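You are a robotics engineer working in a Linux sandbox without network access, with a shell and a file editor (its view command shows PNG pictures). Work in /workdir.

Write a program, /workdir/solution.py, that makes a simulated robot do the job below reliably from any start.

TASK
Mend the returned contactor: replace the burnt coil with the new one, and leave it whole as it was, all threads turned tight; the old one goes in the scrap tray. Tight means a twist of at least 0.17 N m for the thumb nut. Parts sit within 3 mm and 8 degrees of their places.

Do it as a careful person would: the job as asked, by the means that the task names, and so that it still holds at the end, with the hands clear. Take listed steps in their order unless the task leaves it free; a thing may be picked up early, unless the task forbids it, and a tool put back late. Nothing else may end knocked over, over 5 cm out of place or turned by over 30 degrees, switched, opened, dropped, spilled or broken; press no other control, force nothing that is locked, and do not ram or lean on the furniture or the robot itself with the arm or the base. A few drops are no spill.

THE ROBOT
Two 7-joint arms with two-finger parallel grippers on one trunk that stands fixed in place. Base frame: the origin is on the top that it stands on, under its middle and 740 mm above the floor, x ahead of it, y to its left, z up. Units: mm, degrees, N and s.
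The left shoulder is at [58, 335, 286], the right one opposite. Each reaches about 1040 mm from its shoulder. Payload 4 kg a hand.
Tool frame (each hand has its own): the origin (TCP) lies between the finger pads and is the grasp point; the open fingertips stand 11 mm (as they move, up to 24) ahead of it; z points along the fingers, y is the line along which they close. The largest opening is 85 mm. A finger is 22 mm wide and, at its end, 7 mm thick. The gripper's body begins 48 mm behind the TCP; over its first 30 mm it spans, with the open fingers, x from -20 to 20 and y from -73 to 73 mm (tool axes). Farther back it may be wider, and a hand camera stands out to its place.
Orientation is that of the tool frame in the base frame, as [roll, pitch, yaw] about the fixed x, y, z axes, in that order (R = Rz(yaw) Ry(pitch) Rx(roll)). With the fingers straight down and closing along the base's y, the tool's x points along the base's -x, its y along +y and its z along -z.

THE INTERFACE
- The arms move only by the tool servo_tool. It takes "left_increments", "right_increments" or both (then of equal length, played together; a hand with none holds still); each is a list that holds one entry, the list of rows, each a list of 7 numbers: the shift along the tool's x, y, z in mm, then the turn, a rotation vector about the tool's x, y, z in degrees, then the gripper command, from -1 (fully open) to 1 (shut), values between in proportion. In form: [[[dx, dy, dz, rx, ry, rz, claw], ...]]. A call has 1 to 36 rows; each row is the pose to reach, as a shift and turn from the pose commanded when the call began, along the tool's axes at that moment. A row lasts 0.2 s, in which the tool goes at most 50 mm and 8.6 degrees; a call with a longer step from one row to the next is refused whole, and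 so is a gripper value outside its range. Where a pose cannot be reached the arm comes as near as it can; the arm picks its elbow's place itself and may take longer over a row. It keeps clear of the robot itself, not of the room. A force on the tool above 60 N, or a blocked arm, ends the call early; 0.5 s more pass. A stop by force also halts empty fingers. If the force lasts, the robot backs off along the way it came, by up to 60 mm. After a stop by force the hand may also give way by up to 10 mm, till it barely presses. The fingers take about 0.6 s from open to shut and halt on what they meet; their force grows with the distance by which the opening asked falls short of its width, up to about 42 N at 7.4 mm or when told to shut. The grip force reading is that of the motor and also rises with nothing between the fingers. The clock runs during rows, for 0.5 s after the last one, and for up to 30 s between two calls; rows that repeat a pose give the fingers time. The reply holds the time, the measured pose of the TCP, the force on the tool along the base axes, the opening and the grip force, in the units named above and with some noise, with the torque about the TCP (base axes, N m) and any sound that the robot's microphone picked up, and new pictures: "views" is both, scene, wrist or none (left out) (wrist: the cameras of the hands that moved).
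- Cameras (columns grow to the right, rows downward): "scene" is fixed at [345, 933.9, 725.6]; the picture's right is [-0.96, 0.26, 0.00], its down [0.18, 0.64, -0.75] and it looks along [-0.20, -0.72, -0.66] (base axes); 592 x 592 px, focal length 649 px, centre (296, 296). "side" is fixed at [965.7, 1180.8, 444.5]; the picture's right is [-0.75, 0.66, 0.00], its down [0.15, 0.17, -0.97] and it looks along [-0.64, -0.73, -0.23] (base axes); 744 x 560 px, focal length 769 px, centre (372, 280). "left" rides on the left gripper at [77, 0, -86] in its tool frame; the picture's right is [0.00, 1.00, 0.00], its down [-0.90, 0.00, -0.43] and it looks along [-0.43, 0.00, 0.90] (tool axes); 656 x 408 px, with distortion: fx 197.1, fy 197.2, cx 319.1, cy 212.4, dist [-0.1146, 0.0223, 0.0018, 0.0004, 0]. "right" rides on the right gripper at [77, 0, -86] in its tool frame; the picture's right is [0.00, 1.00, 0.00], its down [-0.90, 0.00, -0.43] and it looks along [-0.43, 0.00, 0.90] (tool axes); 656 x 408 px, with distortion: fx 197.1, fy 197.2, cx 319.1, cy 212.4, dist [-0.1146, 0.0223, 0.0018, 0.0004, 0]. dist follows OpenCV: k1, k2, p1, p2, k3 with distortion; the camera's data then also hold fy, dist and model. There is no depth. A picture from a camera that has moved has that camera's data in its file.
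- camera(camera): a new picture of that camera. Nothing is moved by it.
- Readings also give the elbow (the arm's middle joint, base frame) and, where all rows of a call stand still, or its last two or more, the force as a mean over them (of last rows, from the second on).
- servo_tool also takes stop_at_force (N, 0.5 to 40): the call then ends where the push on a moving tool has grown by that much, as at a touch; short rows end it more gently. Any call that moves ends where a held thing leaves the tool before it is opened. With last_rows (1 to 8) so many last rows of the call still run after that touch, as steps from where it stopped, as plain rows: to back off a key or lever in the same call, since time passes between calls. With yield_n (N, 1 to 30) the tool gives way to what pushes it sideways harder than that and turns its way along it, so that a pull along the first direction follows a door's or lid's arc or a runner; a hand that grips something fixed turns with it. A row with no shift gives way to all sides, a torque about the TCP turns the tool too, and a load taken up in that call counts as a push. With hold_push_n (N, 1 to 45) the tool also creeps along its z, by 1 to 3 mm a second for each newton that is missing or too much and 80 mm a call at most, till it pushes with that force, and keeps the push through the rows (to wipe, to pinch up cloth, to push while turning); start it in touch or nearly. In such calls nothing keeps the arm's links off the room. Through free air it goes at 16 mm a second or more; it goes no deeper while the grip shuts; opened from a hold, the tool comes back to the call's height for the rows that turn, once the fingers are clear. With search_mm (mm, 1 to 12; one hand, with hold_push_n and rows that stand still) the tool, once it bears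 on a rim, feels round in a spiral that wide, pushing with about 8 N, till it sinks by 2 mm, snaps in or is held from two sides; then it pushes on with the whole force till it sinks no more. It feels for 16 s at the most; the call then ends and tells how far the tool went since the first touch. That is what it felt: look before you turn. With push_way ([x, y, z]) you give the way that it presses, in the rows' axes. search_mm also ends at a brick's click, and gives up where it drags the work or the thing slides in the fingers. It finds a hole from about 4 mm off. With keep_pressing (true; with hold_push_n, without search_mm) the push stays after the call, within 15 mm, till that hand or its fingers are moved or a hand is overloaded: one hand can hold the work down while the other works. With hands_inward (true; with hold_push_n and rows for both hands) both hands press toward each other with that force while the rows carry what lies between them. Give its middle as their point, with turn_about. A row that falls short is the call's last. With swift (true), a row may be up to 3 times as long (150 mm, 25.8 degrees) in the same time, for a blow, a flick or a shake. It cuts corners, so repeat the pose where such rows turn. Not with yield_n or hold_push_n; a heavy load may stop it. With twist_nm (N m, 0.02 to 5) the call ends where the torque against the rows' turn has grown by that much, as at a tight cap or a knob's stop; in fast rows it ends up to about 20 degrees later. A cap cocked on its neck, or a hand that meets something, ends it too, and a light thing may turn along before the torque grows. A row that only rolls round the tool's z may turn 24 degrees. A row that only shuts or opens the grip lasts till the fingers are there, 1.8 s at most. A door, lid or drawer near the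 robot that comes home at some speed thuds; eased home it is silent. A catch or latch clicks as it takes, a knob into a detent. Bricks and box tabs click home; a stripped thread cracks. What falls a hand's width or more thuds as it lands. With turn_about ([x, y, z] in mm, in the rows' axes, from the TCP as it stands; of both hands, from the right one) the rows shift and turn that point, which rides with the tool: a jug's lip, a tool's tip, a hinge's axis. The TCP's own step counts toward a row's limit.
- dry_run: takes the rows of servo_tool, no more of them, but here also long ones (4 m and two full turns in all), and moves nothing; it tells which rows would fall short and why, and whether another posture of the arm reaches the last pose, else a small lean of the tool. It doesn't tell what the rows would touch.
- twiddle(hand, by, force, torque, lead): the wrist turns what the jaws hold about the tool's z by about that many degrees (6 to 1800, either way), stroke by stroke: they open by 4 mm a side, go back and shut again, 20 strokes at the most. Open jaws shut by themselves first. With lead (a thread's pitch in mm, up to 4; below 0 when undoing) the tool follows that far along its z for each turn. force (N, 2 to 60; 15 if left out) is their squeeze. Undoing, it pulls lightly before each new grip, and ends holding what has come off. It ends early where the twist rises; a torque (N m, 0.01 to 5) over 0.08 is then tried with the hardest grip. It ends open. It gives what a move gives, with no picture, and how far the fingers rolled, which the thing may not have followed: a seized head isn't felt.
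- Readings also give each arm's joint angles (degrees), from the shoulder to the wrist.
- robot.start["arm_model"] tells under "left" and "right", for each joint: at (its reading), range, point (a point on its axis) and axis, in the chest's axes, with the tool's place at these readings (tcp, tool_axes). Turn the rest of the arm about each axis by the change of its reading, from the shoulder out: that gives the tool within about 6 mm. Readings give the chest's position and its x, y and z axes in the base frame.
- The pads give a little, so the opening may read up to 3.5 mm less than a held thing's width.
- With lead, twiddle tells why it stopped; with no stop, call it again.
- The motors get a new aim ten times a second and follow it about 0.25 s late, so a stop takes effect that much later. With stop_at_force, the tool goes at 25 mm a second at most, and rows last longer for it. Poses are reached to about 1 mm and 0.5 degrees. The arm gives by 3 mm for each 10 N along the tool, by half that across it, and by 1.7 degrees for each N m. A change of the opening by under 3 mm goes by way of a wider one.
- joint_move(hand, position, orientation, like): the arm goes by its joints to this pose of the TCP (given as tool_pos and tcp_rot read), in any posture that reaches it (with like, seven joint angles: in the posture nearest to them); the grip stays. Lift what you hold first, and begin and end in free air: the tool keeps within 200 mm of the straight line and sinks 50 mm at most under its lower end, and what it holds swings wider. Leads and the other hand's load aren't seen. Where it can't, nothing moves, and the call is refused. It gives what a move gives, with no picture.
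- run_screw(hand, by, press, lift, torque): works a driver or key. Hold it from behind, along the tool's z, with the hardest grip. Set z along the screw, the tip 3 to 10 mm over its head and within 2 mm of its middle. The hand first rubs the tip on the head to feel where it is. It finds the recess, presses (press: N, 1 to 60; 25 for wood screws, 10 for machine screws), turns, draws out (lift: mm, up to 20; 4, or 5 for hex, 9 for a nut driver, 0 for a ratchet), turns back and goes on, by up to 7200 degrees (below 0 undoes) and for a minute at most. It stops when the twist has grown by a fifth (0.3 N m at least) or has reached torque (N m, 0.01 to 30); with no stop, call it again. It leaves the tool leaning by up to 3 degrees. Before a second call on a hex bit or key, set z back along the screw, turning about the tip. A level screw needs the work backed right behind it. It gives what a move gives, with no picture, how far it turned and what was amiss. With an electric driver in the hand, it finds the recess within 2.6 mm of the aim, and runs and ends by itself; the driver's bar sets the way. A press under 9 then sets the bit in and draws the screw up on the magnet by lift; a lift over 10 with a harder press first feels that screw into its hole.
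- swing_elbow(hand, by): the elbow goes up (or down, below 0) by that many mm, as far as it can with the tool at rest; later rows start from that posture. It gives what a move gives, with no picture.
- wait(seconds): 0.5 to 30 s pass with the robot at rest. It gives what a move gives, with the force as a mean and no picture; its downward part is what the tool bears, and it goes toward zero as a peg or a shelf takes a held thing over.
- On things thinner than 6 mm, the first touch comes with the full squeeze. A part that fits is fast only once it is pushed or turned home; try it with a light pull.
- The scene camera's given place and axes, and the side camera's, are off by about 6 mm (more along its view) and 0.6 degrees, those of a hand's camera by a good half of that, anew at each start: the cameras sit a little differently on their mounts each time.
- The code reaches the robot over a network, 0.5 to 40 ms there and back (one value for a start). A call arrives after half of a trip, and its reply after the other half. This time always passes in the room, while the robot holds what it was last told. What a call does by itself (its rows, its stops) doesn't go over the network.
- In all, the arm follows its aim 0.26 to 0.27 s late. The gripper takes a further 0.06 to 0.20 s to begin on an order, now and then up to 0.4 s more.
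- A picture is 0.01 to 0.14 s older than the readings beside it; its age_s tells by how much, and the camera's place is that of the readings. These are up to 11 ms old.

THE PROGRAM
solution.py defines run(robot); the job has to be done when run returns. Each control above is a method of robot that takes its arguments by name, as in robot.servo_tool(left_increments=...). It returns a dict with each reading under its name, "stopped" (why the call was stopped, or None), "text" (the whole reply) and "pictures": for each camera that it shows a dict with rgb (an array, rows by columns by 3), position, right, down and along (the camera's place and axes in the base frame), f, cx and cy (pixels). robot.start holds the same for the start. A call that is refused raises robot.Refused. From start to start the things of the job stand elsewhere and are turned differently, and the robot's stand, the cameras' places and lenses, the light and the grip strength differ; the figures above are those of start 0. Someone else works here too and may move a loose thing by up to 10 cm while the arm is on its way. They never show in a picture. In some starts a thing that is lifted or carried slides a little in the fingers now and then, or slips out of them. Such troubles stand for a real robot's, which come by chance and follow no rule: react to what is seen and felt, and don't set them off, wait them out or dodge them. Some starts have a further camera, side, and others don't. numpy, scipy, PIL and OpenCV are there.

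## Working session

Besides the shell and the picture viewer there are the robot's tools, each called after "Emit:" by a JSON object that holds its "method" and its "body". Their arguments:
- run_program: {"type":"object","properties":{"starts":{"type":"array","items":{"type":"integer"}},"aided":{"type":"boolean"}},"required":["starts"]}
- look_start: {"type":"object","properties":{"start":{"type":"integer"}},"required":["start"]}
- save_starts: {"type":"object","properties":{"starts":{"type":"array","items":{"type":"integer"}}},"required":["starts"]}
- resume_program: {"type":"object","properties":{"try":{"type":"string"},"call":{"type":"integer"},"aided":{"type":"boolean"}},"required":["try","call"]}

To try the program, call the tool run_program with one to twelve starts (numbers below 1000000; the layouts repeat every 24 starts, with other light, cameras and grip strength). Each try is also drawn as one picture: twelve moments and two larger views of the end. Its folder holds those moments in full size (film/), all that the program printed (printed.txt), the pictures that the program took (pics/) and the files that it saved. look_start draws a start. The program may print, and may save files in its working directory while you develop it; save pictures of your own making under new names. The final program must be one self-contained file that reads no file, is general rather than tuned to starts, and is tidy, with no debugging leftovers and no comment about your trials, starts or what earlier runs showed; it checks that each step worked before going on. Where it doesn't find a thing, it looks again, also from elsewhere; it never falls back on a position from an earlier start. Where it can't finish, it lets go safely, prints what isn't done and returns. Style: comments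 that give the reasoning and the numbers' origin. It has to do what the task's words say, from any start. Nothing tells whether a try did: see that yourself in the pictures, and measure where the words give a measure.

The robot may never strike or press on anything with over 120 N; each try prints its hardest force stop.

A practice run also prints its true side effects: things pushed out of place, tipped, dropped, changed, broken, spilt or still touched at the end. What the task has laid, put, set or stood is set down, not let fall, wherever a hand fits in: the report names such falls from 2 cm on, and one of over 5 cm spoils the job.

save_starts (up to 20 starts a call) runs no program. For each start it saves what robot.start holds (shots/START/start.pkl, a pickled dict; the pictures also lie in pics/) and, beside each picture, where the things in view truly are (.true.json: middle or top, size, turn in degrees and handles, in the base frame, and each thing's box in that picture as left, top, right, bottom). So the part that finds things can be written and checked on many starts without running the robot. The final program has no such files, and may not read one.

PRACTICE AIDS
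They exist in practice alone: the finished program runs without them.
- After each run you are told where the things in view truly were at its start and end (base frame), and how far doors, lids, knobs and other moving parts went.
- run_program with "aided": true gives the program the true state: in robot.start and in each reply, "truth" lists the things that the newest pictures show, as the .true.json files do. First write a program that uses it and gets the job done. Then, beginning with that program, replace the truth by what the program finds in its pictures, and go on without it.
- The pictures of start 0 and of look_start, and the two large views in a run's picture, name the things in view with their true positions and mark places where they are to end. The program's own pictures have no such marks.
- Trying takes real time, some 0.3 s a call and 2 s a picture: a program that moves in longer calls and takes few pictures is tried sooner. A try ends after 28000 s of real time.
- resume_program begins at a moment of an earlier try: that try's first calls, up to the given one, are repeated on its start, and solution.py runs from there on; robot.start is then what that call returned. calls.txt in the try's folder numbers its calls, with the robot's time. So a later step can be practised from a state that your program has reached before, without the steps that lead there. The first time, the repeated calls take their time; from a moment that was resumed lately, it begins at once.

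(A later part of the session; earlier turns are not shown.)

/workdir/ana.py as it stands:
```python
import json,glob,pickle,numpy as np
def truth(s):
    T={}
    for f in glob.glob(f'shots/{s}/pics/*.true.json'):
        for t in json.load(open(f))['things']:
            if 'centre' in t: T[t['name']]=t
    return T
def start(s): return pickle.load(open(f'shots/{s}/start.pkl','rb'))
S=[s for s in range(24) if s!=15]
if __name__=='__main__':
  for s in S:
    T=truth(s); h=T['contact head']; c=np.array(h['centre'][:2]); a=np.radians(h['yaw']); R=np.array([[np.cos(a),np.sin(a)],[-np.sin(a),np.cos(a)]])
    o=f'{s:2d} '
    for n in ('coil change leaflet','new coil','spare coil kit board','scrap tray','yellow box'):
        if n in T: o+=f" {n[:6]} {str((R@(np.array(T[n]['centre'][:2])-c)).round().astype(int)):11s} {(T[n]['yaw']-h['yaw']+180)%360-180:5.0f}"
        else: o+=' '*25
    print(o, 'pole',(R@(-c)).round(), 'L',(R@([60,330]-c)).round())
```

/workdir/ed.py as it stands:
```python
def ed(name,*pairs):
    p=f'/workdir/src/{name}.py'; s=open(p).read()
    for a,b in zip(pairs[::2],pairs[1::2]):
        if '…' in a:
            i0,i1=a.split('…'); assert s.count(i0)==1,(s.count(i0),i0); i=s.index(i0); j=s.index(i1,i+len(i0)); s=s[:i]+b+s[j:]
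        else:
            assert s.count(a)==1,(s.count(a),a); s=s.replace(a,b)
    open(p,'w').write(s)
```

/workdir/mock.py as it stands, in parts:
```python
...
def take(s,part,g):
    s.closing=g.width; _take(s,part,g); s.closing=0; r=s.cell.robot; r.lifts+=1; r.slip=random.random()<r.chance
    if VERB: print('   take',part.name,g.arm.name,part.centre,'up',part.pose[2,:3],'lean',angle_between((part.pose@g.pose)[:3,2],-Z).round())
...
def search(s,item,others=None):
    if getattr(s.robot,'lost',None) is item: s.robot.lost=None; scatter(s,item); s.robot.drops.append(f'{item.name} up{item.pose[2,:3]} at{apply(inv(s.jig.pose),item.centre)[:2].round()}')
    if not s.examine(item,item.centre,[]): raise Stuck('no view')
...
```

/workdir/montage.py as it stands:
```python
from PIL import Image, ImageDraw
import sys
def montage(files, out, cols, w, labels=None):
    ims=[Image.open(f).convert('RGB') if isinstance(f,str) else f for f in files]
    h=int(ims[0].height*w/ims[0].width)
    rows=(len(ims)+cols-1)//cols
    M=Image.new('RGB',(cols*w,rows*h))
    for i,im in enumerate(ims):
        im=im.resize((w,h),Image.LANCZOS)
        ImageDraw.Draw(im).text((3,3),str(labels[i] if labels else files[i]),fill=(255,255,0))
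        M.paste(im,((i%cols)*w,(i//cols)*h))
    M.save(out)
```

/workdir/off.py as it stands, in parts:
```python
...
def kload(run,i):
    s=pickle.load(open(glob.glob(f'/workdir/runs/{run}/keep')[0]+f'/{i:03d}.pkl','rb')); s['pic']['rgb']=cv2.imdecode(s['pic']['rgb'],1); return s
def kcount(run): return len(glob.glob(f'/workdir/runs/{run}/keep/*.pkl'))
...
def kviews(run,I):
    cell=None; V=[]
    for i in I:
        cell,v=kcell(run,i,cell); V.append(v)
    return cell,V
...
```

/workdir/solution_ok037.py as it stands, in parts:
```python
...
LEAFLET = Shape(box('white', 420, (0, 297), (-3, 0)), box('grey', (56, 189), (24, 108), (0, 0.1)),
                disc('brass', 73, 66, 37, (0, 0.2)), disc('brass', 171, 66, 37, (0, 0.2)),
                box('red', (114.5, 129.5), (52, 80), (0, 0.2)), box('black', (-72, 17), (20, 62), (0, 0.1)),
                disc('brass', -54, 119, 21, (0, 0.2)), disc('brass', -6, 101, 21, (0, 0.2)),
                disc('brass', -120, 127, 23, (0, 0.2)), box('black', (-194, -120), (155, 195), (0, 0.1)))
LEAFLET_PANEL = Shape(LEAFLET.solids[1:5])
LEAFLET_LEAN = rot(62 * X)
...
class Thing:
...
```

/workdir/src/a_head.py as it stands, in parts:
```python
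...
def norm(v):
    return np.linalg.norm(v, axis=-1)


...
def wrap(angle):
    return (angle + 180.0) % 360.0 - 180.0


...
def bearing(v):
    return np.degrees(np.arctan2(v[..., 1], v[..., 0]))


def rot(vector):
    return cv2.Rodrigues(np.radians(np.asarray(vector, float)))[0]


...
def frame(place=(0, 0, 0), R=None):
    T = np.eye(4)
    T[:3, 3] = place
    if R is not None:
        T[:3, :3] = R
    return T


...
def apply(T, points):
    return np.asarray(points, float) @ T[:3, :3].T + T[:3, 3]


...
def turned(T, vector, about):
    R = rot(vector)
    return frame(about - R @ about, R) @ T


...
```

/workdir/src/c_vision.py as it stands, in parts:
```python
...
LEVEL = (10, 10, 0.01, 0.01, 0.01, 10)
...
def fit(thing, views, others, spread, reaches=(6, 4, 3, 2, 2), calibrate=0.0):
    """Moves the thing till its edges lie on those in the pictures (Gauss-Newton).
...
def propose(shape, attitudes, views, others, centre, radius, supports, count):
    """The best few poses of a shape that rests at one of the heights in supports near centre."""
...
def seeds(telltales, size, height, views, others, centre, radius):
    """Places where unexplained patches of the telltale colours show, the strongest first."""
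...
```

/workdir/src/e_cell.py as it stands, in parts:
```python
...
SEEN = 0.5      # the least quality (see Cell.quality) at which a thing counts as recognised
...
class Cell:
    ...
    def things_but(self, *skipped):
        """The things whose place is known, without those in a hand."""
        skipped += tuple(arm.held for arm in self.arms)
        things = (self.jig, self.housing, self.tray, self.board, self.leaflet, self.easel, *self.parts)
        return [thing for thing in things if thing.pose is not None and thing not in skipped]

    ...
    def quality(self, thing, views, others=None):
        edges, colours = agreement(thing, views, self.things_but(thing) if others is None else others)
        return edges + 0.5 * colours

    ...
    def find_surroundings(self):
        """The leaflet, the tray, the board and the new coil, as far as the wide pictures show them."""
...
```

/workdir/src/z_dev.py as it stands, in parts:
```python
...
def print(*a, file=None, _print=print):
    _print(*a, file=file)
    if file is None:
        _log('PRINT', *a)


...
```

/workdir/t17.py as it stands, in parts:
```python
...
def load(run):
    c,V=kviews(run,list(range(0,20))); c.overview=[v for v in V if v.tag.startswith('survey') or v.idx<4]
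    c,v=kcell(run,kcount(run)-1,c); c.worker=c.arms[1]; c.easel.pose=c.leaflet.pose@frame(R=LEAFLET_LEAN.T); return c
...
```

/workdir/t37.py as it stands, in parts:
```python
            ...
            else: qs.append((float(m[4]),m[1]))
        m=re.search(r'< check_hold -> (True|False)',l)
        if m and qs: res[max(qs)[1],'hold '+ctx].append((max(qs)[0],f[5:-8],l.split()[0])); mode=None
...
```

Emit:
{"method": "run_program", "body": {"starts": [1085,1082,1080,1098,1084,1081], "aided": true}}

```text
start 1085: the program ran to its end; ended at 1547 s after 645 calls; force stops 0; side effects: none; picture: runs/045_start1085/film.png
truly, at the start (base frame, mm): new coil middle [209.0, -444.0, 17.0], turned 90.0 degrees; contact head middle [60.0, -175.0, 79.0], turned 90.0 degrees; thumb nut middle [60.0, -209.0, 110.0], turned 90.0 degrees; thumb nut middle [60.0, -141.0, 110.0], turned 90.0 degrees; burnt coil middle [61.0, -175.0, 42.0], turned 90.0 degrees; scrap tray top [134.0, 86.0, 4.0], turned 97.0 degrees
truly, at the end (base frame, mm): new coil middle [62.0, -176.0, 42.0], turned 89.0 degrees; contact head middle [60.0, -175.0, 79.0], turned 89.0 degrees; thumb nut middle [60.0, -209.0, 110.0], turned -176.0 degrees; thumb nut middle [60.0, -141.0, 110.0], turned -148.0 degrees; burnt coil middle [135.0, 86.0, 21.0], turned -30.0 degrees; scrap tray top [134.0, 86.0, 4.0], turned 97.0 degrees; magnet housing middle [60.0, -175.0, 62.0], turned 89.0 degrees; repair jig middle [60.0, -175.0, 9.0], turned 90.0 degrees; coil change leaflet middle [-198.0, -304.0, 133.0], turned 103.0 degrees; scrap tray middle [134.0, 86.0, 15.0], turned 97.0 degrees; spare coil kit board middle [81.0, -517.0, 4.0], turned 125.0 degrees
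Trying again: the thumb nut slipped out of the fingers.
Trying again: the thumb nut slipped out of the fingers.
Trying again: the left arm has no free way.
Trying again: the thumb nut slipped out of the fingers.
Trying again: the fingers met something beside the thumb nut.
The contactor is mended.

start 1082: the program ran to its end; ended at 1198 s after 536 calls; force stops 0; side effects: none; picture: runs/045_start1082/film.png
truly, at the start (base frame, mm): new coil middle [153.0, -420.0, 21.0], turned 103.0 degrees; contact head middle [60.0, -175.0, 79.0], turned 90.0 degrees; thumb nut middle [60.0, -209.0, 110.0], turned 90.0 degrees; thumb nut middle [60.0, -141.0, 110.0], turned 90.0 degrees; burnt coil middle [62.0, -175.0, 42.0], turned 90.0 degrees; scrap tray top [51.0, 156.0, 4.0], turned 65.0 degrees
truly, at the end (base frame, mm): new coil middle [62.0, -176.0, 42.0], turned 89.0 degrees; contact head middle [60.0, -175.0, 79.0], turned 89.0 degrees; thumb nut middle [60.0, -209.0, 110.0], turned -178.0 degrees; thumb nut middle [61.0, -141.0, 110.0], turned 53.0 degrees; burnt coil middle [54.0, 150.0, 21.0], turned 119.0 degrees; scrap tray top [51.0, 156.0, 4.0], turned 65.0 degrees; magnet housing middle [60.0, -175.0, 62.0], turned 89.0 degrees; repair jig middle [60.0, -175.0, 9.0], turned 90.0 degrees; coil change leaflet middle [-225.0, -208.0, 133.0], turned 105.0 degrees; spare coil kit board middle [137.0, -503.0, 4.0], turned 108.0 degrees; scrap tray middle [51.0, 156.0, 15.0], turned 65.0 degrees
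Trying again: the thumb nut slipped out of the fingers.
Trying again: the thumb nut slipped out of the fingers.
Trying again: the thumb nut slipped out of the fingers.
Trying again: the left arm has no free way.
The contactor is mended.

start 1080: the program ran to its end; ended at 1249 s after 532 calls; force stops 0; side effects: none; picture: runs/045_start1080/film.png
truly, at the start (base frame, mm): new coil middle [68.0, -102.0, 22.0], turned 25.0 degrees; contact head middle [110.0, 175.0, 79.0], turned 90.0 degrees; thumb nut middle [110.0, 141.0, 110.0], turned 90.0 degrees; thumb nut middle [110.0, 209.0, 110.0], turned 90.0 degrees; burnt coil middle [112.0, 175.0, 42.0], turned 90.0 degrees; scrap tray top [191.0, 510.0, 4.0], turned 127.0 degrees; magnet housing middle [110.0, 175.0, 62.0], turned 90.0 degrees; spare coil kit board middle [145.0, -133.0, 4.0], turned 85.0 degrees; repair jig middle [110.0, 175.0, 9.0], turned 90.0 degrees; scrap tray middle [191.0, 510.0, 15.0], turned 127.0 degrees
truly, at the end (base frame, mm): new coil middle [112.0, 175.0, 42.0], turned 89.0 degrees; contact head middle [111.0, 174.0, 79.0], turned 89.0 degrees; thumb nut middle [110.0, 141.0, 110.0], turned 127.0 degrees; thumb nut middle [111.0, 209.0, 110.0], turned -4.0 degrees; burnt coil middle [200.0, 491.0, 21.0], turned -90.0 degrees; scrap tray top [191.0, 510.0, 4.0], turned 127.0 degrees; magnet housing middle [110.0, 175.0, 62.0], turned 89.0 degrees; repair jig middle [110.0, 175.0, 9.0], turned 90.0 degrees; coil change leaflet middle [-119.0, 270.0, 133.0], turned 89.0 degrees; spare coil kit board middle [145.0, -133.0, 4.0], turned 85.0 degrees; yellow box middle [-50.0, 655.0, 8.0], turned 91.0 degrees; scrap tray middle [191.0, 510.0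, 15.0], turned 127.0 degrees
Trying again: the thumb nut slipped out of the fingers.
Trying again: there is no way to move the thumb nut.
Trying again: the thumb nut is not where it was.
Trying again: the thumb nut slipped out of the fingers.
The contactor is mended.

start 1098: the program ran to its end; ended at 1251 s after 536 calls; force stops 0; side effects: none; picture: runs/045_start1098/film.png
truly, at the start (base frame, mm): new coil middle [87.0, -91.0, 25.0], turned 64.0 degrees; contact head middle [10.0, 175.0, 79.0], turned 90.0 degrees; thumb nut middle [10.0, 141.0, 110.0], turned 90.0 degrees; thumb nut middle [10.0, 209.0, 110.0], turned 90.0 degrees; burnt coil middle [12.0, 175.0, 42.0], turned 90.0 degrees; scrap tray top [40.0, 490.0, 4.0], turned 96.0 degrees
truly, at the end (base frame, mm): new coil middle [12.0, 175.0, 42.0], turned 88.0 degrees; contact head middle [10.0, 175.0, 79.0], turned 89.0 degrees; thumb nut middle [10.0, 141.0, 110.0], turned 126.0 degrees; thumb nut middle [11.0, 209.0, 110.0], turned -54.0 degrees; burnt coil middle [38.0, 505.0, 21.0], turned -180.0 degrees; scrap tray top [40.0, 490.0, 4.0], turned 96.0 degrees; magnet housing middle [10.0, 175.0, 62.0], turned 89.0 degrees; repair jig middle [10.0, 175.0, 9.0], turned 90.0 degrees; coil change leaflet middle [-261.0, 281.0, 133.0], turned 86.0 degrees; spare coil kit board middle [57.0, -141.0, 4.0], turned 116.0 degrees; scrap tray middle [40.0, 490.0, 15.0], turned 96.0 degrees
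Trying again: the burnt coil has shifted.
Trying again: the burnt coil is not where it was.
Trying again: the thumb nut slipped out of the fingers.
Trying again: the thumb nut slipped out of the fingers.
Trying again: the thumb nut slipped out of the fingers.
The contactor is mended.

start 1084: the program ran to its end; ended at 1102 s after 500 calls; force stops 0; side effects: none; picture: runs/045_start1084/film.png
truly, at the start (base frame, mm): new coil middle [197.0, 409.0, 17.0], turned 98.0 degrees; contact head middle [140.0, 175.0, 79.0], turned -90.0 degrees; thumb nut middle [140.0, 209.0, 110.0], turned -90.0 degrees; thumb nut middle [140.0, 141.0, 110.0], turned -90.0 degrees; burnt coil middle [138.0, 175.0, 42.0], turned -90.0 degrees; scrap tray top [102.0, -177.0, 4.0], turned -88.0 degrees; coil change leaflet middle [444.0, 205.0, 133.0], turned -78.0 degrees; magnet housing middle [140.0, 175.0, 62.0], turned -90.0 degrees; repair jig middle [140.0, 175.0, 9.0], turned -90.0 degrees
truly, at the end (base frame, mm): new coil middle [138.0, 175.0, 42.0], turned -90.0 degrees; contact head middle [140.0, 175.0, 79.0], turned -90.0 degrees; thumb nut middle [140.0, 209.0, 110.0], turned 107.0 degrees; thumb nut middle [140.0, 141.0, 110.0], turned -56.0 degrees; burnt coil middle [106.0, -173.0, 21.0], turned -120.0 degrees; scrap tray top [102.0, -177.0, 4.0], turned -88.0 degrees; magnet housing middle [140.0, 175.0, 62.0], turned -90.0 degrees; repair jig middle [140.0, 175.0, 9.0], turned -90.0 degrees; coil change leaflet middle [444.0, 205.0, 133.0], turned -78.0 degrees; spare coil kit board middle [52.0, 482.0, 4.0], turned -80.0 degrees
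Trying again: the thumb nut slipped out of the fingers.
Trying again: the thumb nut slipped out of the fingers.
Trying again: the thumb nut slipped out of the fingers.
The contactor is mended.

start 1081: the program ran to its end; ended at 1028 s after 486 calls; force stops 0; side effects: none; picture: runs/045_start1081/film.png
truly, at the start (base frame, mm): new coil middle [480.0, 492.0, 17.0], turned -78.0 degrees; contact head middle [364.0, 378.0, 79.0], turned -135.0 degrees; thumb nut middle [388.0, 402.0, 110.0], turned -135.0 degrees; thumb nut middle [340.0, 354.0, 110.0], turned -135.0 degrees; burnt coil middle [363.0, 379.0, 42.0], turned -135.0 degrees; scrap tray top [130.0, 132.0, 4.0], turned -138.0 degrees; spare coil kit board middle [558.0, 639.0, 4.0], turned -131.0 degrees; magnet housing middle [364.0, 378.0, 62.0], turned -135.0 degrees; coil change leaflet middle [564.0, 235.0, 133.0], turned -141.0 degrees; yellow box middle [138.0, -74.0, 8.0], turned -134.0 degrees; repair jig middle [364.0, 378.0, 9.0], turned -135.0 degrees; scrap tray middle [130.0, 132.0, 15.0], turned -138.0 degrees
truly, at the end (base frame, mm): new coil middle [363.0, 380.0, 42.0], turned -134.0 degrees; contact head middle [365.0, 379.0, 79.0], turned -135.0 degrees; thumb nut middle [388.0, 403.0, 110.0], turned 156.0 degrees; thumb nut middle [340.0, 355.0, 110.0], turned 11.0 degrees; burnt coil middle [129.0, 131.0, 21.0], turned 106.0 degrees; scrap tray top [130.0, 132.0, 4.0], turned -138.0 degrees; magnet housing middle [364.0, 379.0, 62.0], turned -135.0 degrees; repair jig middle [364.0, 378.0, 9.0], turned -135.0 degrees; coil change leaflet middle [572.0, 226.0, 133.0], turned -144.0 degrees; spare coil kit board middle [558.0, 639.0, 4.0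], turned -131.0 degrees; scrap tray middle [130.0, 132.0, 15.0], turned -138.0 degrees
Trying again: the thumb nut slipped out of the fingers.
Trying again: the thumb nut slipped out of the fingers.
Trying again: the thumb nut slipped out of the fingers.
The contactor is mended.
```

```bash
cd /workdir && cat lg.sh; for s in 1085 1082 1080 1098 1084 1081; do echo == $s; grep -E "PRINT|> take\(thumb|< take|! take" runs/045_start$s/log.txt | grep -v "< take" | sed 's/  */ /g' | cut -c1-170; done
```

```text
#!/bin/bash
# lg.sh RUN [level] [from-time] [to-time] [width]: 0 = outline, 1 = no calls, 2 = all
f=/workdir/runs/$1/log.txt; L=${2:-0}
awk -v a=${3:-0} -v b=${4:-99999} '($1+0>=a && $1+0<=b) || $2 !~ /c$/' $f | sed -E 's/ +/ /g; s/\[ /[/g; s/ \]/]/g; s/ tilt 0.0//g; s/ true tilt 0( |$)/ /; s/ \[0\.[0-9]c\]//; s/-> None //' |
if [ $L = 0 ]; then grep -E '^ ?[0-9.]+ [0-9]+c (!|PRINT|REFUSED|END|< (move|unscrew|tighten|survey|find|locate|search)[ ]|= plan|= route)|Error|File|HEARD'
elif [ $L = 1 ]; then grep -vE '[0-9]c (\. agree|> (look_at|recognise|track_c|confirm|check_|take|lift|withdraw|find_s|examine)|< (look_at|withdraw|lift|take|close_in))' | grep -E -v '[0-9]c #.*[0-9]\] *$|picture [0-9]+ '
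else grep -vE '[0-9]c (> (look_at|recognise|track_c|confirm)|< look_at)'; fi | sed -E "s/ servo ([lr]) n=/ \1/; s/\{.stop_at_force.: ([0-9.]+)\}/f\1/; s/STOP the force on.*/STOP/; s/(-?180\.|-?179\.[89]) -?0\.[0-2]? //; s/ -?0\. -?0\. -?0\.\]/]/" | cut -c1-${5:-190}
== 1085
 195.8 24c > take(thumb nut, Grasp(left at [ 0. 0. 27.5] y=[ 1. -0.3 0. ] z=[ 0. 0. -1.] w=24.7 o=39))
 199.7 24c PRINT FORCED DROP thumb nut from [ 59.6 -141.5 150.5]
 202.6 24c PRINT Trying again: the thumb nut slipped out of the fingers.
 241.4 26c > take(thumb nut, Grasp(left at [ 0. 0. 27.5] y=[ 1. -0.3 0. ] z=[ 0. 0. -1.] w=24.7 o=39))
 251.2 26c PRINT FORCED DROP thumb nut from [179.7 -76.9 83.1]
 255.2 26c PRINT Trying again: the thumb nut slipped out of the fingers.
 416.6 28c > take(thumb nut, Grasp(left at [ 0. 0. 27.5] y=[ 0.2 -1. 0. ] z=[ 0. 0. -1.] w=24.7 o=39))
 730.8 61c > take(thumb nut, Grasp(left at [-20.9 5.8 19.5] y=[-0.3 -1. -0. ] z=[ 0.8 -0.2 -0.6] w=24.7 o=47))
 735.5 76c PRINT Trying again: the left arm has no free way.
 790.8 77c > take(thumb nut, Grasp(left at [ 0. 0. 27.5] y=[-0.5 0.9 0. ] z=[ 0. 0. -1.] w=24.7 o=47))
 799.1 77c PRINT FORCED DROP thumb nut from [ 60.8 -141.5 159.3]
 801.7 77c PRINT Trying again: the thumb nut slipped out of the fingers.
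 900.8 86c > take(thumb nut, Grasp(left at [-22.2 -6.2 12.6] y=[ 0.3 -1. -0. ] z=[0.9 0.3 0.3] w=24.7 o=47))
 973.8 94c > take(thumb nut, Grasp(right at [-16.1 -15.8 16.4] y=[-0.7 0.7 0. ] z=[ 0.6 0.6 -0.5] w=24.7 o=47))
1025.8 108c PRINT Trying again: the fingers met something beside the thumb nut.
1146.1 143c > take(thumb nut, Grasp(right at [ 4.7 -0. 28.9] y=[-0. -1. -0.] z=[-0.3 0. -1. ] w=24.7 o=47))
1206.6 150c > take(thumb nut, Grasp(left at [ 0. 0. 27.5] y=[ 0.9 -0.5 0. ] z=[ 0.1 0.1 -1. ] w=24.7 o=47))
1352.0 153c > take(thumb nut, Grasp(left at [ 0. 0. 27.5] y=[-0.9 -0.5 0. ] z=[ 0. 0. -1.] w=24.7 o=47))
1541.8 156c PRINT The contactor is mended.
== 1082
 219.6 25c > take(thumb nut, Grasp(left at [ 0. 0. 27.5] y=[ 1. -0.3 0. ] z=[ 0. 0. -1.] w=24.7 o=39))
 366.1 26c > take(thumb nut, Grasp(left at [ 0. 0. 27.5] y=[ 0.2 -1. 0. ] z=[ 0. 0. -1.] w=24.7 o=39))
 697.8 50c > take(thumb nut, Grasp(left at [ 0. 0. 27.5] y=[ 1. -0. 0.] z=[ 0. 0. -1.] w=24.7 o=47))
 699.2 50c PRINT FORCED DROP thumb nut from [177.8 -54.3 64.2]
 702.1 50c PRINT Trying again: the thumb nut slipped out of the fingers.
 727.7 51c > take(thumb nut, Grasp(left at [ 2.1 -1.5 29.3] y=[ 0.6 0.8 -0. ] z=[-0.1 0.1 -1. ] w=24.6 o=47))
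 729.1 51c PRINT FORCED DROP thumb nut from [177.3 -77.5 43.6]
 731.7 51c PRINT Trying again: the thumb nut slipped out of the fingers.
 759.7 52c > take(thumb nut, Grasp(left at [ 2.1 -1.5 29.3] y=[ 0.6 0.8 -0. ] z=[-0.1 0.1 -1. ] w=24.6 o=47))
 762.9 52c PRINT FORCED DROP thumb nut from [169.8 -79.3 88.1]
 765.7 52c PRINT Trying again: the thumb nut slipped out of the fingers.
 823.7 58c > take(thumb nut, Grasp(left at [10.1 7.8 24.2] y=[-0.6 0.8 -0. ] z=[-0.6 -0.4 -0.7] w=24.5 o=46))
 826.8 74c PRINT Trying again: the left arm has no free way.
 880.0 75c > take(thumb nut, Grasp(left at [ 0. 0. 27.5] y=[ 0.9 -0.5 0. ] z=[ 0. 0. -1.] w=24.7 o=47))
1018.9 77c > take(thumb nut, Grasp(left at [ 0. 0. 27.5] y=[-0.9 -0.5 0. ] z=[ 0. 0. -1.] w=24.7 o=47))
1193.5 80c PRINT The contactor is mended.
== 1080
 218.6 24c > take(thumb nut, Grasp(right at [ 0. 0. 27.5] y=[-0.5 0.9 0. ] z=[ 0. 0. -1.] w=24.7 o=39))
 336.3 25c > take(thumb nut, Grasp(right at [ 0. 0. 27.5] y=[-0.9 0.4 0. ] z=[ 0. 0. -1.] w=24.7 o=39))
 344.9 26c PRINT FORCED DROP thumb nut from [ 36.6 123.8 139.4]
 348.2 26c PRINT Trying again: the thumb nut slipped out of the fingers.
 385.2 29c PRINT Trying again: there is no way to move the thumb nut.
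 418.9 31c > take(thumb nut, Grasp(right at [-17.2 9.4 23.6] y=[0.5 0.9 0. ] z=[ 0.6 -0.3 -0.8] w=24.7 o=47))
 712.8 51c > take(thumb nut, Grasp(right at [ 0. 0. 27.5] y=[-0.5 0.9 0. ] z=[ 0. 0. -1.] w=24.7 o=47))
 875.6 57c PRINT Trying again: the thumb nut is not where it was.
 994.1 62c > take(thumb nut, Grasp(right at [-5.5 9.6 25.7] y=[0.9 0.5 0. ] z=[ 0.3 -0.5 -0.8] w=24.7 o=47))
 995.6 62c PRINT FORCED DROP thumb nut from [ 4.6 -212.7 80.7]
 999.3 62c PRINT Trying again: the thumb nut slipped out of the fingers.
1066.5 88c > take(thumb nut, Grasp(right at [-4.5 7.8 27.1] y=[0.9 0.5 0. ] z=[ 0.2 -0.4 -0.9] w=24.7 o=47))
1105.7 89c > take(thumb nut, Grasp(right at [ 0. 0. 27.5] y=[ 0. -1. 0.] z=[ 0. 0. -1.] w=24.7 o=47))
1242.0 91c PRINT The contactor is mended.
== 1098
 217.3 25c > take(thumb nut, Grasp(right at [ 0. 0. 27.5] y=[ 0.6 -0.8 0. ] z=[ 0. 0. -1.] w=24.7 o=39))
 335.9 27c > take(thumb nut, Grasp(right at [ 0. 0. 27.5] y=[-1. 0.2 0. ] z=[ 0. 0. -1.] w=24.7 o=39))
 525.0 51c PRINT Trying again: the burnt coil has shifted.
 536.2 52c PRINT Trying again: the burnt coil is not where it was.
 756.8 72c > take(thumb nut, Grasp(right at [ 0. 0. 27.5] y=[ 1. -0. 0.] z=[ 0. 0. -1.] w=24.7 o=47))
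 911.5 76c > take(thumb nut, Grasp(right at [ 0. 0. 27.5] y=[ 1. -0. 0.] z=[ 0. 0. -1.] w=24.7 o=47))
 912.9 76c PRINT FORCED DROP thumb nut from [110.7 94.5 54.8]
 915.4 76c PRINT Trying again: the thumb nut slipped out of the fingers.
 953.2 77c > take(thumb nut, Grasp(right at [ 0. 0. 27.5] y=[ 1. -0. 0.] z=[ 0. 0. -1.] w=24.7 o=47))
 954.6 77c PRINT FORCED DROP thumb nut from [111. 95.4 55.2]
 957.4 77c PRINT Trying again: the thumb nut slipped out of the fingers.
 996.2 81c > take(thumb nut, Grasp(right at [12.6 -3.3 23.9] y=[-0.3 -1. 0. ] z=[-0.7 0.2 -0.7] w=24.7 o=47))
 999.4 81c PRINT FORCED DROP thumb nut from [139.9 145.6 79.6]
1005.7 81c PRINT Trying again: the thumb nut slipped out of the fingers.
1077.2 89c > take(thumb nut, Grasp(right at [14.1 1.9 22.6] y=[-0.1 1. -0. ] z=[-0.8 -0.1 -0.6] w=24.5 o=46))
1119.5 90c > take(thumb nut, Grasp(right at [ 0. 0. 27.5] y=[-0.5 -0.9 0. ] z=[ 0. 0. -1.] w=24.7 o=47))
1244.1 92c PRINT The contactor is mended.
== 1084
 199.5 24c > take(thumb nut, Grasp(right at [ 0. 0. 27.5] y=[ 0.9 -0.5 0. ] z=[ 0. 0. -1.] w=24.7 o=39))
 322.0 25c > take(thumb nut, Grasp(right at [ 0. 0. 27.5] y=[ 0.3 -1. 0. ] z=[ 0. 0. -1.] w=24.7 o=39))
 325.9 25c PRINT FORCED DROP thumb nut from [140.5 208.7 148.4]
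 328.7 25c PRINT Trying again: the thumb nut slipped out of the fingers.
 374.1 27c > take(thumb nut, Grasp(right at [ 0. 0. 27.5] y=[ 0.5 -0.9 0. ] z=[ 0. 0. -1.] w=24.7 o=39))
 393.5 27c > take(thumb nut, Grasp(right at [ 0. 0. 27.5] y=[ 0.5 -0.9 0. ] z=[ 0. 0. -1.] w=24.7 o=39))
 404.4 28c PRINT FORCED DROP thumb nut from [266.1 75.5 87.6]
 408.9 28c PRINT Trying again: the thumb nut slipped out of the fingers.
 725.1 43c > take(thumb nut, Grasp(right at [ 0. 0. 27.5] y=[ 1. -0. 0.] z=[ 0. 0. -1.] w=24.7 o=47))
 726.5 43c PRINT FORCED DROP thumb nut from [279.5 174.8 82.5]
 729.9 43c PRINT Trying again: the thumb nut slipped out of the fingers.
 776.5 48c > take(thumb nut, Grasp(right at [-14.1 -1.9 22.6] y=[ 0.1 -1. -0. ] z=[ 0.8 0.1 -0.6] w=24.5 o=46))
 814.6 49c > take(thumb nut, Grasp(right at [ 0. 0. 27.5] y=[ 0.9 -0.5 0. ] z=[ 0. 0. -1.] w=24.7 o=47))
 957.2 52c > take(thumb nut, Grasp(right at [ 0. 0. 27.5] y=[ 0.9 -0.5 0. ] z=[ 0. 0. -1.] w=24.7 o=47))
1094.0 54c PRINT The contactor is mended.
== 1081
 180.2 22c > take(thumb nut, Grasp(left at [ 0. 0. 27.5] y=[ 0.5 -0.9 0. ] z=[ 0. 0. -1.] w=24.7 o=39))
 189.3 23c PRINT FORCED DROP thumb nut from [536.2 405. 82.2]
 194.7 23c PRINT Trying again: the thumb nut slipped out of the fingers.
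 341.6 26c > take(thumb nut, Grasp(left at [ 0. 0. 27.5] y=[ 0.7 -0.7 0. ] z=[ 0. 0. -1.] w=24.7 o=39))
 610.4 44c > take(thumb nut, Grasp(left at [-12.7 0. -7.8] y=[0. 1. 0.] z=[ 0.8 -0. 0.6] w=24.7 o=47))
 636.7 46c > take(thumb nut, Grasp(left at [-11.2 1.5 25.5] y=[0.1 1. 0. ] z=[ 0.6 -0.1 -0.8] w=24.5 o=46))
 641.2 46c PRINT FORCED DROP thumb nut from [493. 477.3 80.2]
 644.5 46c PRINT Trying again: the thumb nut slipped out of the fingers.
 713.6 50c > take(thumb nut, Grasp(left at [-13.1 5.4 22.6] y=[-0.4 -0.9 -0. ] z=[ 0.7 -0.3 -0.6] w=24.5 o=46))
 717.1 50c PRINT FORCED DROP thumb nut from [496.1 432.1 80. ]
 721.0 50c PRINT Trying again: the thumb nut slipped out of the fingers.
 755.9 53c > take(thumb nut, Grasp(left at [-5. 9.9 29.8] y=[0.9 0.5 0. ] z=[ 0.2 -0.3 -0.9] w=24.7 o=47))
 778.0 53c > take(thumb nut, Grasp(left at [ 0. 0. 27.5] y=[0.9 0.5 0. ] z=[ 0. 0. -1.] w=24.7 o=47))
 915.0 56c > take(thumb nut, Grasp(left at [ 0. 0. 27.5] y=[-1. 0. 0.] z=[ 0. 0. -1.] w=24.7 o=47))
1024.2 58c PRINT The contactor is mended.
```

```bash
cd /workdir && cat > t45.py <<'E'
from off import *
for run in sys.argv[1:]:
    last=None
    for i in range(kcount(run)):
        s=kload(run,i)
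        for t in s['truth'] or []:
            if 'leaflet' in t['name'] and 'centre' in t:
                c=np.r_[t['centre'][:2],t['yaw']]
                if last is None or norm(c-last[0])>1.5: print(run,i,s['reply'].get('t'),s['tag'],c,'prev seen',last and last[1:],'est',s.get('poses') and s['poses'][4][1] is not None and (apply(s['poses'][4][1],LEAFLET.centre),round(bearing(s['poses'][4][1][:3,0]))))
                last=(c,i,s['reply'].get('t'))
E
python3 t45.py 045_start1081 045_start1085 045_start1080 045_start1098
```

```text
045_start1081 0 0.0  [ 564.  235. -141.] prev seen None est None
045_start1081 24 211.1 examine:thumb nut/look_at: [ 569.  232. -142.] prev seen (23, 206.7) est (array([553.8, 233.3, 130.4]), -148)
045_start1081 29 237.8 examine:thumb nut/look_at: [ 571.  227. -144.] prev seen (28, 234.2) est (array([553.8, 233.3, 130.4]), -148)
045_start1085 10 37.3 survey:/look_at: [-193. -302.  102.] prev seen None est (array([-168.7, -296.8,  130.4]), 105)
045_start1085 98 900.0 move:thumb nut/close_in:thumb nut [-196. -303.  103.] prev seen (97, 896.2) est (array([-170.9, -296.3,  130.4]), 103)
045_start1085 99 903.9 move:thumb nut/lift: [-198. -304.  103.] prev seen (98, 900.0) est (array([-170.9, -296.3,  130.4]), 103)
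045_start1080 10 35.8 survey:/look_at: [-119.  270.   89.] prev seen None est (array([-96.7, 271.5, 130.4]), 89)
045_start1098 10 38.9 survey:/look_at: [-261.  281.   86.] prev seen None est (array([-230.6,  283.2,  130.4]), 89)
```

```bash
cd /workdir && cat > t46.py <<'E'
from off import *
import re
for f in sorted(glob.glob('runs/045*/log.txt')):
    L=[re.sub(r' +',' ',l).replace('[ ','[').replace(' ]',']') for l in open(f)]
    for i,l in enumerate(L):
        if '> take(thumb' in l:
            m=re.search(r'-> \[(.*?)\] \[(.*?)\] F (\[.*?\]).* w (\S+)',L[i+1]); R=Rotation.from_euler('xyz',[float(x) for x in m[2].split()],degrees=True).as_matrix()
            if abs(R[2,1])>.1:
                h=next(x for x in L[i:] if '< check_hold' in x or 'PRINT' in x)
                print(f[5:-8],l.split()[0],'y_z %.2f'%R[2,1],m[1],'F',m[3],'w',m[4],h.strip()[:200])
print()
res=[]
for d in sorted(glob.glob('runs/0[34]*_start*/keep')):
    run=d.split('/')[1]
    if int(run[:3])<36: continue
    tr=None; est=None
    for i in range(min(22,kcount(run))):
        s=pickle.load(open(f'{d}/{i:03d}.pkl','rb'))
        for t in s['truth'] or []:
            if 'leaflet' in t['name'] and 'centre' in t and tr is None: tr=t
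        if s.get('poses'): est=s['poses'][4][1]
    if tr is None: continue
    if est is None: print(run,'NO LEAFLET'); continue
    R=rot(tr['yaw']*Z); e=R.T@(apply(est,LEAFLET.centre)-tr['centre']); res.append((run,int(run.split('start')[1])%24,e[0],e[1],wrap(bearing(est[:3,0])-tr['yaw'])))
A=np.array([r[2:] for r in res]); m=np.median(A,0); print('median',m,len(A))
for r in sorted(res,key=lambda r:-abs(r[3]-m[1])-3.6*abs(r[4]))[:14]: print(r[0],r[1],np.array(r[2:])-m)
E
python3 t46.py
```

```text
045_start1081 755.9 y_z -0.30 522. 435.6 30.4 F [-0.1 -1.5 1.] w 24.8 759.1 53c < check_hold -> True thumb nut: c=[511.8 435.3 65.5] yaw 33.6 tilt 52.7 | err [-0.2 -0.7 -1.5] dyaw -22.4 true tilt 51 hold [0.1 0.1 31.4] [-0.1 -0. 0.] [0.0c]
045_start1085 730.8 y_z -0.38 200.4 -103.5 31.7 F [-0.4 0.5 -1.] w 24.7 733.9 61c < check_hold -> True thumb nut: c=[187.6 -106.6 69.4] yaw 141.3 tilt 90.3 | err [1.6 2.4 0.4] dyaw 178.3 true tilt 90 hold [-2.6 -0.2 28.2] [0. -0. 0.] [0.1c]
045_start1085 900.8 y_z 0.38 -122. -142.9 32.6 F [0.3 0.5 -0.2] w 24.7 903.9 86c < check_hold -> True thumb nut: c=[-120.8 -133.3 68.] yaw 108.6 tilt 90.2 | err [-0.8 -0.3 0.] dyaw 179.6 true tilt 90 hold [-17.9 0.2 18.4] [-0. 0. -0.] [0.0c]
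045_start1085 973.8 y_z 0.37 -66. -159.7 32.9 F [0.2 0.2 0.8] w 25.2 976.7 94c < check_hold -> True thumb nut: c=[-58.8 -170. 68.4] yaw 75.9 tilt 90.2 | err [0.2 1. 1.4] dyaw 179.9 true tilt 90 hold [4. 0.2 27.7] [0.1 -0.1 0.] [0.0c]
045_start1098 996.2 y_z -0.28 115.4 97.4 30.1 F [0.2 0.3 0.2] w 25.0 999.4 81c < check_hold -> True thumb nut: c=[111.9 101.9 66.4] yaw 78.0 tilt 48.8 | err [-0.1 -0.1 0.4] dyaw 93.0 true tilt 52 hold [9. -0. 26.2] [-0. -0.1 -0.] [0.0c]

median [  2.5 -23.2   0.2] 75
043_start841 1 [ 7.  19.4 -7.8]
045_start1081 1 [ 6.5 18.  -7. ]
043_start852 12 [ 6.7 12.7 -7.6]
043_start855 15 [ 6.5 12.5 -6.8]
043_start861 21 [-1.1 -9.2  4.6]
040_start492 12 [-2.  -9.9  3.8]
036_start45 21 [ 0.7 -7.8  4.2]
040_start501 21 [-2.  -6.9  2.9]
042_start721 1 [ 0.  -7.2  2.6]
036_start34 10 [ 3.7  5.7 -3.2]
039_start106 10 [ 1.3  5.  -3.3]
039_start97 1 [-1.1 -5.7  2.7]
038_start56 8 [ 3.2  5.4 -2.9]
041_start618 18 [ 2.3 -4.2  2.7]
```

```bash
cd /workdir && cat > t47.py <<'E'
from off import *
runs=sys.argv[1:] or ['043_start841','045_start1081','043_start852','043_start855','043_start861','040_start492','036_start45','040_start501','042_start721','045_start1085','041_start618','043_start844']
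for run in runs:
    n=[i for i in range(22) if 'survey' in str(kload(run,i)['tag']) or i<4 and 'poses' not in kload(run,i)]
    # the wide views
    cell,V=kviews(run,n)
    tr=next(t for v in V for t in v.truth or [] if 'leaflet' in t['name'] and 'centre' in t)
    W=[v for v in V[:-4] if hasattr(v,'tool') or v.rgb.shape[1]!=656]
    est=cell.leaflet.pose; others=cell.things_but(cell.leaflet,cell.easel)
    def err(p): R=rot(tr['yaw']*Z); e=R.T@(apply(p,LEAFLET.centre)-tr['centre']); return f'({e[0]-2.5:.0f},{e[1]+23.2:.0f},{wrap(bearing(p[:3,0])-tr["yaw"]):.1f})'
    out=[err(est)]
    for turn in (0,-7,7):
        t=Thing('leaflet',LEAFLET,turned(est,turn*Z,apply(est,LEAFLET_PANEL.centre)))
        t0=time.time(); fit(t,W,others,LEVEL,(6,4,2)); out.append(f'{err(t.pose)} {cell.quality(t,W,others):.2f}')
    print(run,len(W),*out,round(time.time()-t0,2))
E
OMP_NUM_THREADS=1 python3 t47.py
```

```text
043_start841 13 (7,19,-7.6) (7,18,-6.8) 0.37 (12,34,-13.4) 0.31 (-1,-1,-0.1) 0.54 0.22
045_start1081 13 (6,18,-6.8) (6,14,-5.5) 0.39 (13,32,-11.7) 0.32 (1,1,-0.4) 0.53 0.23
043_start852 13 (7,13,-7.4) (3,9,-4.8) 0.38 (14,25,-13.7) 0.28 (-2,-1,-0.2) 0.60 0.22
043_start855 13 (6,13,-6.6) (4,8,-4.8) 0.37 (14,25,-12.9) 0.26 (-1,-1,0.4) 0.55 0.23
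043_start861 13 (-1,-9,4.9) (-1,-5,2.8) 0.46 (-1,0,0.2) 0.56 (-2,-23,11.4) 0.25 0.25
040_start492 13 (-2,-10,4.0) (-2,-2,0.5) 0.54 (-2,1,-0.5) 0.59 (-5,-22,9.7) 0.26 0.23
036_start45 13 (1,-8,4.4) (1,-4,2.5) 0.50 (1,1,0.1) 0.58 (-2,-21,9.9) 0.30 0.23
040_start501 13 (-2,-7,3.1) (-1,-3,0.7) 0.52 (-1,1,-1.3) 0.53 (-4,-19,9.1) 0.29 0.23
042_start721 13 (-0,-7,2.9) (1,-1,0.1) 0.52 (2,3,-1.6) 0.50 (-1,-20,7.8) 0.23 0.22
045_start1085 13 (-2,0,1.4) (-2,2,0.7) 0.56 (2,9,-2.9) 0.46 (-3,-11,6.0) 0.39 0.22
041_start618 13 (2,-4,3.0) (1,-2,1.8) 0.54 (5,7,-2.1) 0.54 (-1,-17,9.5) 0.33 0.22
043_start844 13 (-0,1,0.4) (-0,0,0.1) 0.61 (4,10,-4.4) 0.39 (-1,-11,5.3) 0.37 0.22
```

```bash
cd /workdir && python3 - <<'E'
from ed import ed
ed('e_cell', """        others, options = self.things_but(self.leaflet, self.easel), []…        for item in (self.tray, self.board, self.new_coil):""", """        others, options = self.things_but(self.leaflet, self.easel), []

        def refined(pose, turn=0):
            trial = Thing('leaflet', LEAFLET, turned(pose, turn * Z, apply(pose, LEAFLET_PANEL.centre)))
            fit(trial, views, others, LEVEL, (6, 4, 2))
            return self.quality(trial, views, others), trial.pose

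        for seed in seeds({'brass': 1}, 60, 58, views, others, middle, 520)[:5]:
            attitudes = [rot(yaw * Z) @ LEAFLET_LEAN for yaw in range(0, 360, 15)]
            # The panel's lower edge is 24 mm up the sheet.
            poses, _ = propose(LEAFLET_PANEL, attitudes, views, others, seed, 70, [24 * LEAFLET_LEAN[2, 1]], 1)
            options.append(refined(poses[0]))
        # A few degrees at the panel put the sheet's far end beyond the reach of the fit.
        for step in (7, 4) if options else ():
            _, pose = max(options, key=lambda option: option[0])
            options += [refined(pose, turn) for turn in (-step, 0, step)]
        score, pose = max(options, key=lambda option: option[0], default=(0, None))
        if score > 0.6 * SEEN:
            self.leaflet.pose, self.easel.pose = pose, pose @ frame(R=LEAFLET_LEAN.T)
""")
E
cat > t48.py <<'E'
from off import *
for d in sorted(glob.glob('runs/04[1-5]*_start*/keep'))[int(sys.argv[1])::2]:
    run=d.split('/')[1]
    n=[i for i in range(22) if 'survey' in str(kload(run,i)['tag']) or i<4 and 'poses' not in kload(run,i)]
    cell,V=kviews(run,n)
    tr=next((t for v in V for t in v.truth or [] if 'leaflet' in t['name'] and 'centre' in t),None)
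    if not tr: continue
    cell.overview=[v for v in V[:-4] if hasattr(v,'tool') or v.rgb.shape[1]!=656]
    def err(p): R=rot(tr['yaw']*Z); e=R.T@(apply(p,LEAFLET.centre)-tr['centre']); return f'({e[0]-2.5:.0f},{e[1]+23.2:.0f},{wrap(bearing(p[:3,0])-tr["yaw"]):.1f})'
    old=err(cell.leaflet.pose); cell.leaflet.pose=cell.easel.pose=None
    cell.find_surroundings(); print(run[4:],old,'->',cell.leaflet.pose is not None and err(cell.leaflet.pose),end=' | ',flush=True)
E
(OMP_NUM_THREADS=1 python3 t48.py 0 > m1.txt 2>&1 & OMP_NUM_THREADS=1 python3 t48.py 1 > m2.txt 2>&1; wait); cat m1.txt m2.txt; echo; ./lg.sh 045_start1098 2 505 545 200
```

```text
start600 (1,2,-1.0) -> (1,2,-1.1) | start603 (-0,-5,1.2) -> (-0,-2,0.1) | start606 (-1,-1,-0.6) -> (-1,-1,-0.6) | start610 (2,4,-2.8) -> (-1,-1,-0.2) | start613 (-1,1,-0.1) -> (-0,0,-0.2) | start616 (1,-1,0.5) -> (1,-1,0.4) | start720 (-0,1,0.2) -> (-0,1,0.2) | start722 (3,1,0.1) -> (3,2,-0.6) | start733 (0,0,-0.1) -> (1,0,-0.2) | start738 (-1,-3,2.2) -> (-0,2,0.4) | start840 (-0,-0,-0.4) -> (-0,-0,-0.4) | start842 (2,3,0.1) -> (2,3,0.1) | start845 (1,0,0.5) -> (1,0,0.5) | start852 (7,13,-7.4) -> (-2,-1,-0.2) | start854 (2,2,-0.5) -> (2,3,-0.9) | start858 (-0,-3,2.2) -> (1,3,0.0) | start1080 (-0,1,-0.1) -> (1,2,-0.5) | start1082 (1,1,0.5) -> (1,1,0.5) | start1085 (-2,0,1.4) -> (-1,2,0.5) | start602 (6,2,0.2) -> (6,2,0.1) | start605 (-0,-0,0.1) -> (-0,-0,0.1) | start608 (3,4,-2.3) -> (-0,-1,0.2) | start611 (-2,0,-0.4) -> (-2,1,-0.5) | start614 (1,3,0.6) -> (2,3,0.3) | start618 (2,-4,3.0) -> (2,2,-0.2) | start721 (-0,-7,2.9) -> (1,-0,-0.2) | start725 (-1,1,0.5) -> (-1,2,0.1) | start734 (-1,-2,-0.2) -> (-2,-1,-1.0) | start742 (-1,-1,-0.0) -> (-1,-1,-0.1) | start841 (7,19,-7.6) -> (-2,-2,-0.1) | start844 (-0,1,0.4) -> (-0,0,0.1)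 | start851 (-1,0,-0.3) -> (-1,0,-0.4) | start853 (0,-1,-0.1) -> (0,-1,-0.3) | start855 (6,13,-6.6) -> (-1,-1,0.5) | start861 (-1,-9,4.9) -> (-1,-0,0.5) | start1081 (6,18,-6.8) -> (1,1,-0.4) | start1084 (-1,-1,0.8) -> (-1,0,0.1) | start1098 (3,-3,1.1) -> (1,-0,-0.2) | 
 506.1 50c #184 r33 [526. -13.4 -549.7 -9.5 22.7 -44.4] -> [534.7 -202.9 379.5] [15.2] F [0.9 -1.1 -0.5] T -0.06 w 67.1 0.1 q [30 62 95 10] el47 
 508.2 50c #185 joint r n=0 {'position': [534.7, -202.9, 379.5], 'orientation': [-179.8, 0.1, 15.2], 'like': [15.0, 24.8, 0.0, 61.3, 0.0, 93.9, 0.0]} -> [535.1 -203.6 379.] [-179.7 0.4 15.2] F [0.7 -0
 515.9 51c #186 l32 [-199.5 444.3 -56.2 8.9 -11.3 149.1] -> [75.8 136.8 201.3] [174. 8.3 -119.6] F [-0.1 -0.6 0.1] T -0.04 w 58.2 0.2 q [-42 128 60 32] el14 
 521.0 51c #187 l15 [131.6 160.4 125.4 6.3 -21.5 -1.2] -> [-130. 122.9 77.8] [-179.7 29.9 -119.7] F [-0.1 -0.3 0.7] T -0.01 w 58.2 0.0 q [-16 108 62 -16] el56 
 521.0 51c #188 picture 47 left
 521.0 51c . agree burnt coil e=0.30 c=0.23 q=0.41 at [-112.6 158.7 0.] yaw -33.2
 521.0 51c < confirm -> 2.25 burnt coil: c=[-113.5 157.5 15.5] yaw -33.2 | err [-9.5 5.5 -0.5] dyaw -2.2
 521.9 51c #189 l1 [0.2 -0.3 -0.1 1.6 0. 2.7] -> [-129.6 122.8 78.1] [-179.7 29.9 -122.5] F [0. 0.3 -0.5] T 0.01 w 58.2 0.1 q [-16 108 62 -15] el57 
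 525.0 51c #190 l13 [-0.9 1.6 60.4 0. -0. 0.2] f5 -> [-113.4 150.2 26.4] [-179.7 30. -123.] F [0.5 -0.2 0.3] T 0.0 w 58.2 0.0 q [-15 115 51 -16] el60 
 525.0 51c #191 picture 48 left
 525.0 51c . agree burnt coil e=0.33 c=0.11 q=0.39 at [-115.7 160.6 0.] yaw -30.0
 525.0 51c < confirm -> 3.50 burnt coil: c=[-116.5 159.3 15.5] yaw -30.0 | err [-12.5 7.3 -0.5] dyaw 1.0
 525.0 51c ! close_in Mishap the burnt coil has shifted
 525.0 51c ! move Mishap the burnt coil has shifted
 525.0 51c PRINT Trying again: the burnt coil has shifted.
 525.0 51c > withdraw()
 527.1 51c #192 wait r n=0 {'seconds': 1.5} -> [535. -203.3 378.9] [-179.7 0.4 15.3] F [0.9 0.1 -1.] T -0.04 w 67.1 0.0 q [2 60 95 1] el5 
 528.5 51c #193 l4 [0. -0. -30.] -> [-121.8 137.1 53.] [-179.7 29.9 -122.9] F [0.2 -0.7 -0.2] T -0.02 w 58.2 0.1 q [-16 112 57 -16] el61 
 529.9 51c #194 l4 [0. -0. -30.] -> [-130. 125.5 78.] [-179.7 29.8 -123.] F [-0.5 -0.3 0.3] T 0.03 w 58.2 0.0 q [-17 108 62 -15] el64 
 531.2 51c #195 l4 [-0. -0. -30.] -> [-138.2 112.5 105.8] [-179.7 29.8 -123.] F [-0.2 0.6 -0.3] T 0.0 w 58.2 0.0 q [-17 104 68 -15] el60 
 532.6 51c #196 l4 [0. 0. -30.] -> [-146. 100.2 130.6] [-179.7 29.9 -123.] F [0.6 0.3 0.1] T 0.02 w 58.2 0.1 q [-18 100 73 -14] el58 
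 532.6 51c < withdraw -> None
 532.6 51c > move(burnt coil, tray)
 532.6 52c = plan(burnt coil, tray, None) -> Step(Grasp(left at [0. -6.2 26.3] y=[-1. -0. -0.] z=[0. 0.5 -0.9] w=36.0 o=58) -> [41.3 489.4 4.1] yaw -119.6 last=True) burnt coil: c=[-116.5 159.3 15.5] 
 532.6 52c > close_in(burnt coil, Grasp(left at [0. -6.2 26.3] y=[-1. -0. -0.] z=[0. 0.5 -0.9] w=36.0 o=58))
 532.6 52c > preshape(58.00)
 532.6 52c < preshape -> None
 536.2 52c #197 l10 [-0.8 5.7 61. -1.8 -0.1 -2.6] -> [-134.1 130.8 77.6] [-180. 30.1 -119.9] F [-0.8 -0.1 -0.1] T 0.0 w 58.2 0.0 q [-16 109 62 -16] el60 
 536.2 52c #198 picture 49 left
 536.2 52c . agree burnt coil e=0.24 c=0.19 q=0.34 at [-112.5 157.9 0.] yaw -37.8
 536.2 52c ! confirm Mishap the burnt coil is not where it was
 536.2 52c ! close_in Mishap the burnt coil is not where it was
 536.2 52c ! move Mishap the burnt coil is not where it was
 536.2 52c PRINT Trying again: the burnt coil is not where it was.
 536.2 52c > withdraw()
 538.3 52c #199 wait r n=0 {'seconds': 1.5} -> [535. -203.3 378.9] [-179.7 0.4 15.3] F [0.5 0.4 0.8] T 0.01 w 67.1 0.1 q [2 60 95 1] el5 
 539.5 52c #200 l3 [0. 0. -30.] -> [-140.8 115.9 103.6] [179.9 30. -119.9] F [-0.1 0.4 0.3] T 0.02 w 58.2 0.2 q [-16 105 67 -16] el58 
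 540.8 52c #201 l4 [-0. -0. -30.] -> [-148.1 103.4 129.7] [-180. 30.1 -119.9] F [0. 0.3 -0.3] T -0.02 w 58.2 0.1 q [-17 101 73 -15] el56 
 540.8 52c < withdraw -> None
 540.8 52c > move(burnt coil, tray)
 540.8 52c > locate(burnt coil)
 540.8 52c > examine(burnt coil, [-116.5 159.3 10.], list11)
 540.8 52c > preshape(85)
 542.0 52c #202 l2 [0. 0. 0.] -> [-148. 103.4 129.8] [-180. 30.1 -119.9] F [0.3 -0.8 0.2] T 0.0 w 85.1 0.0 q [-17 101 73 -15] el56 
 542.0 52c < preshape -> None
```

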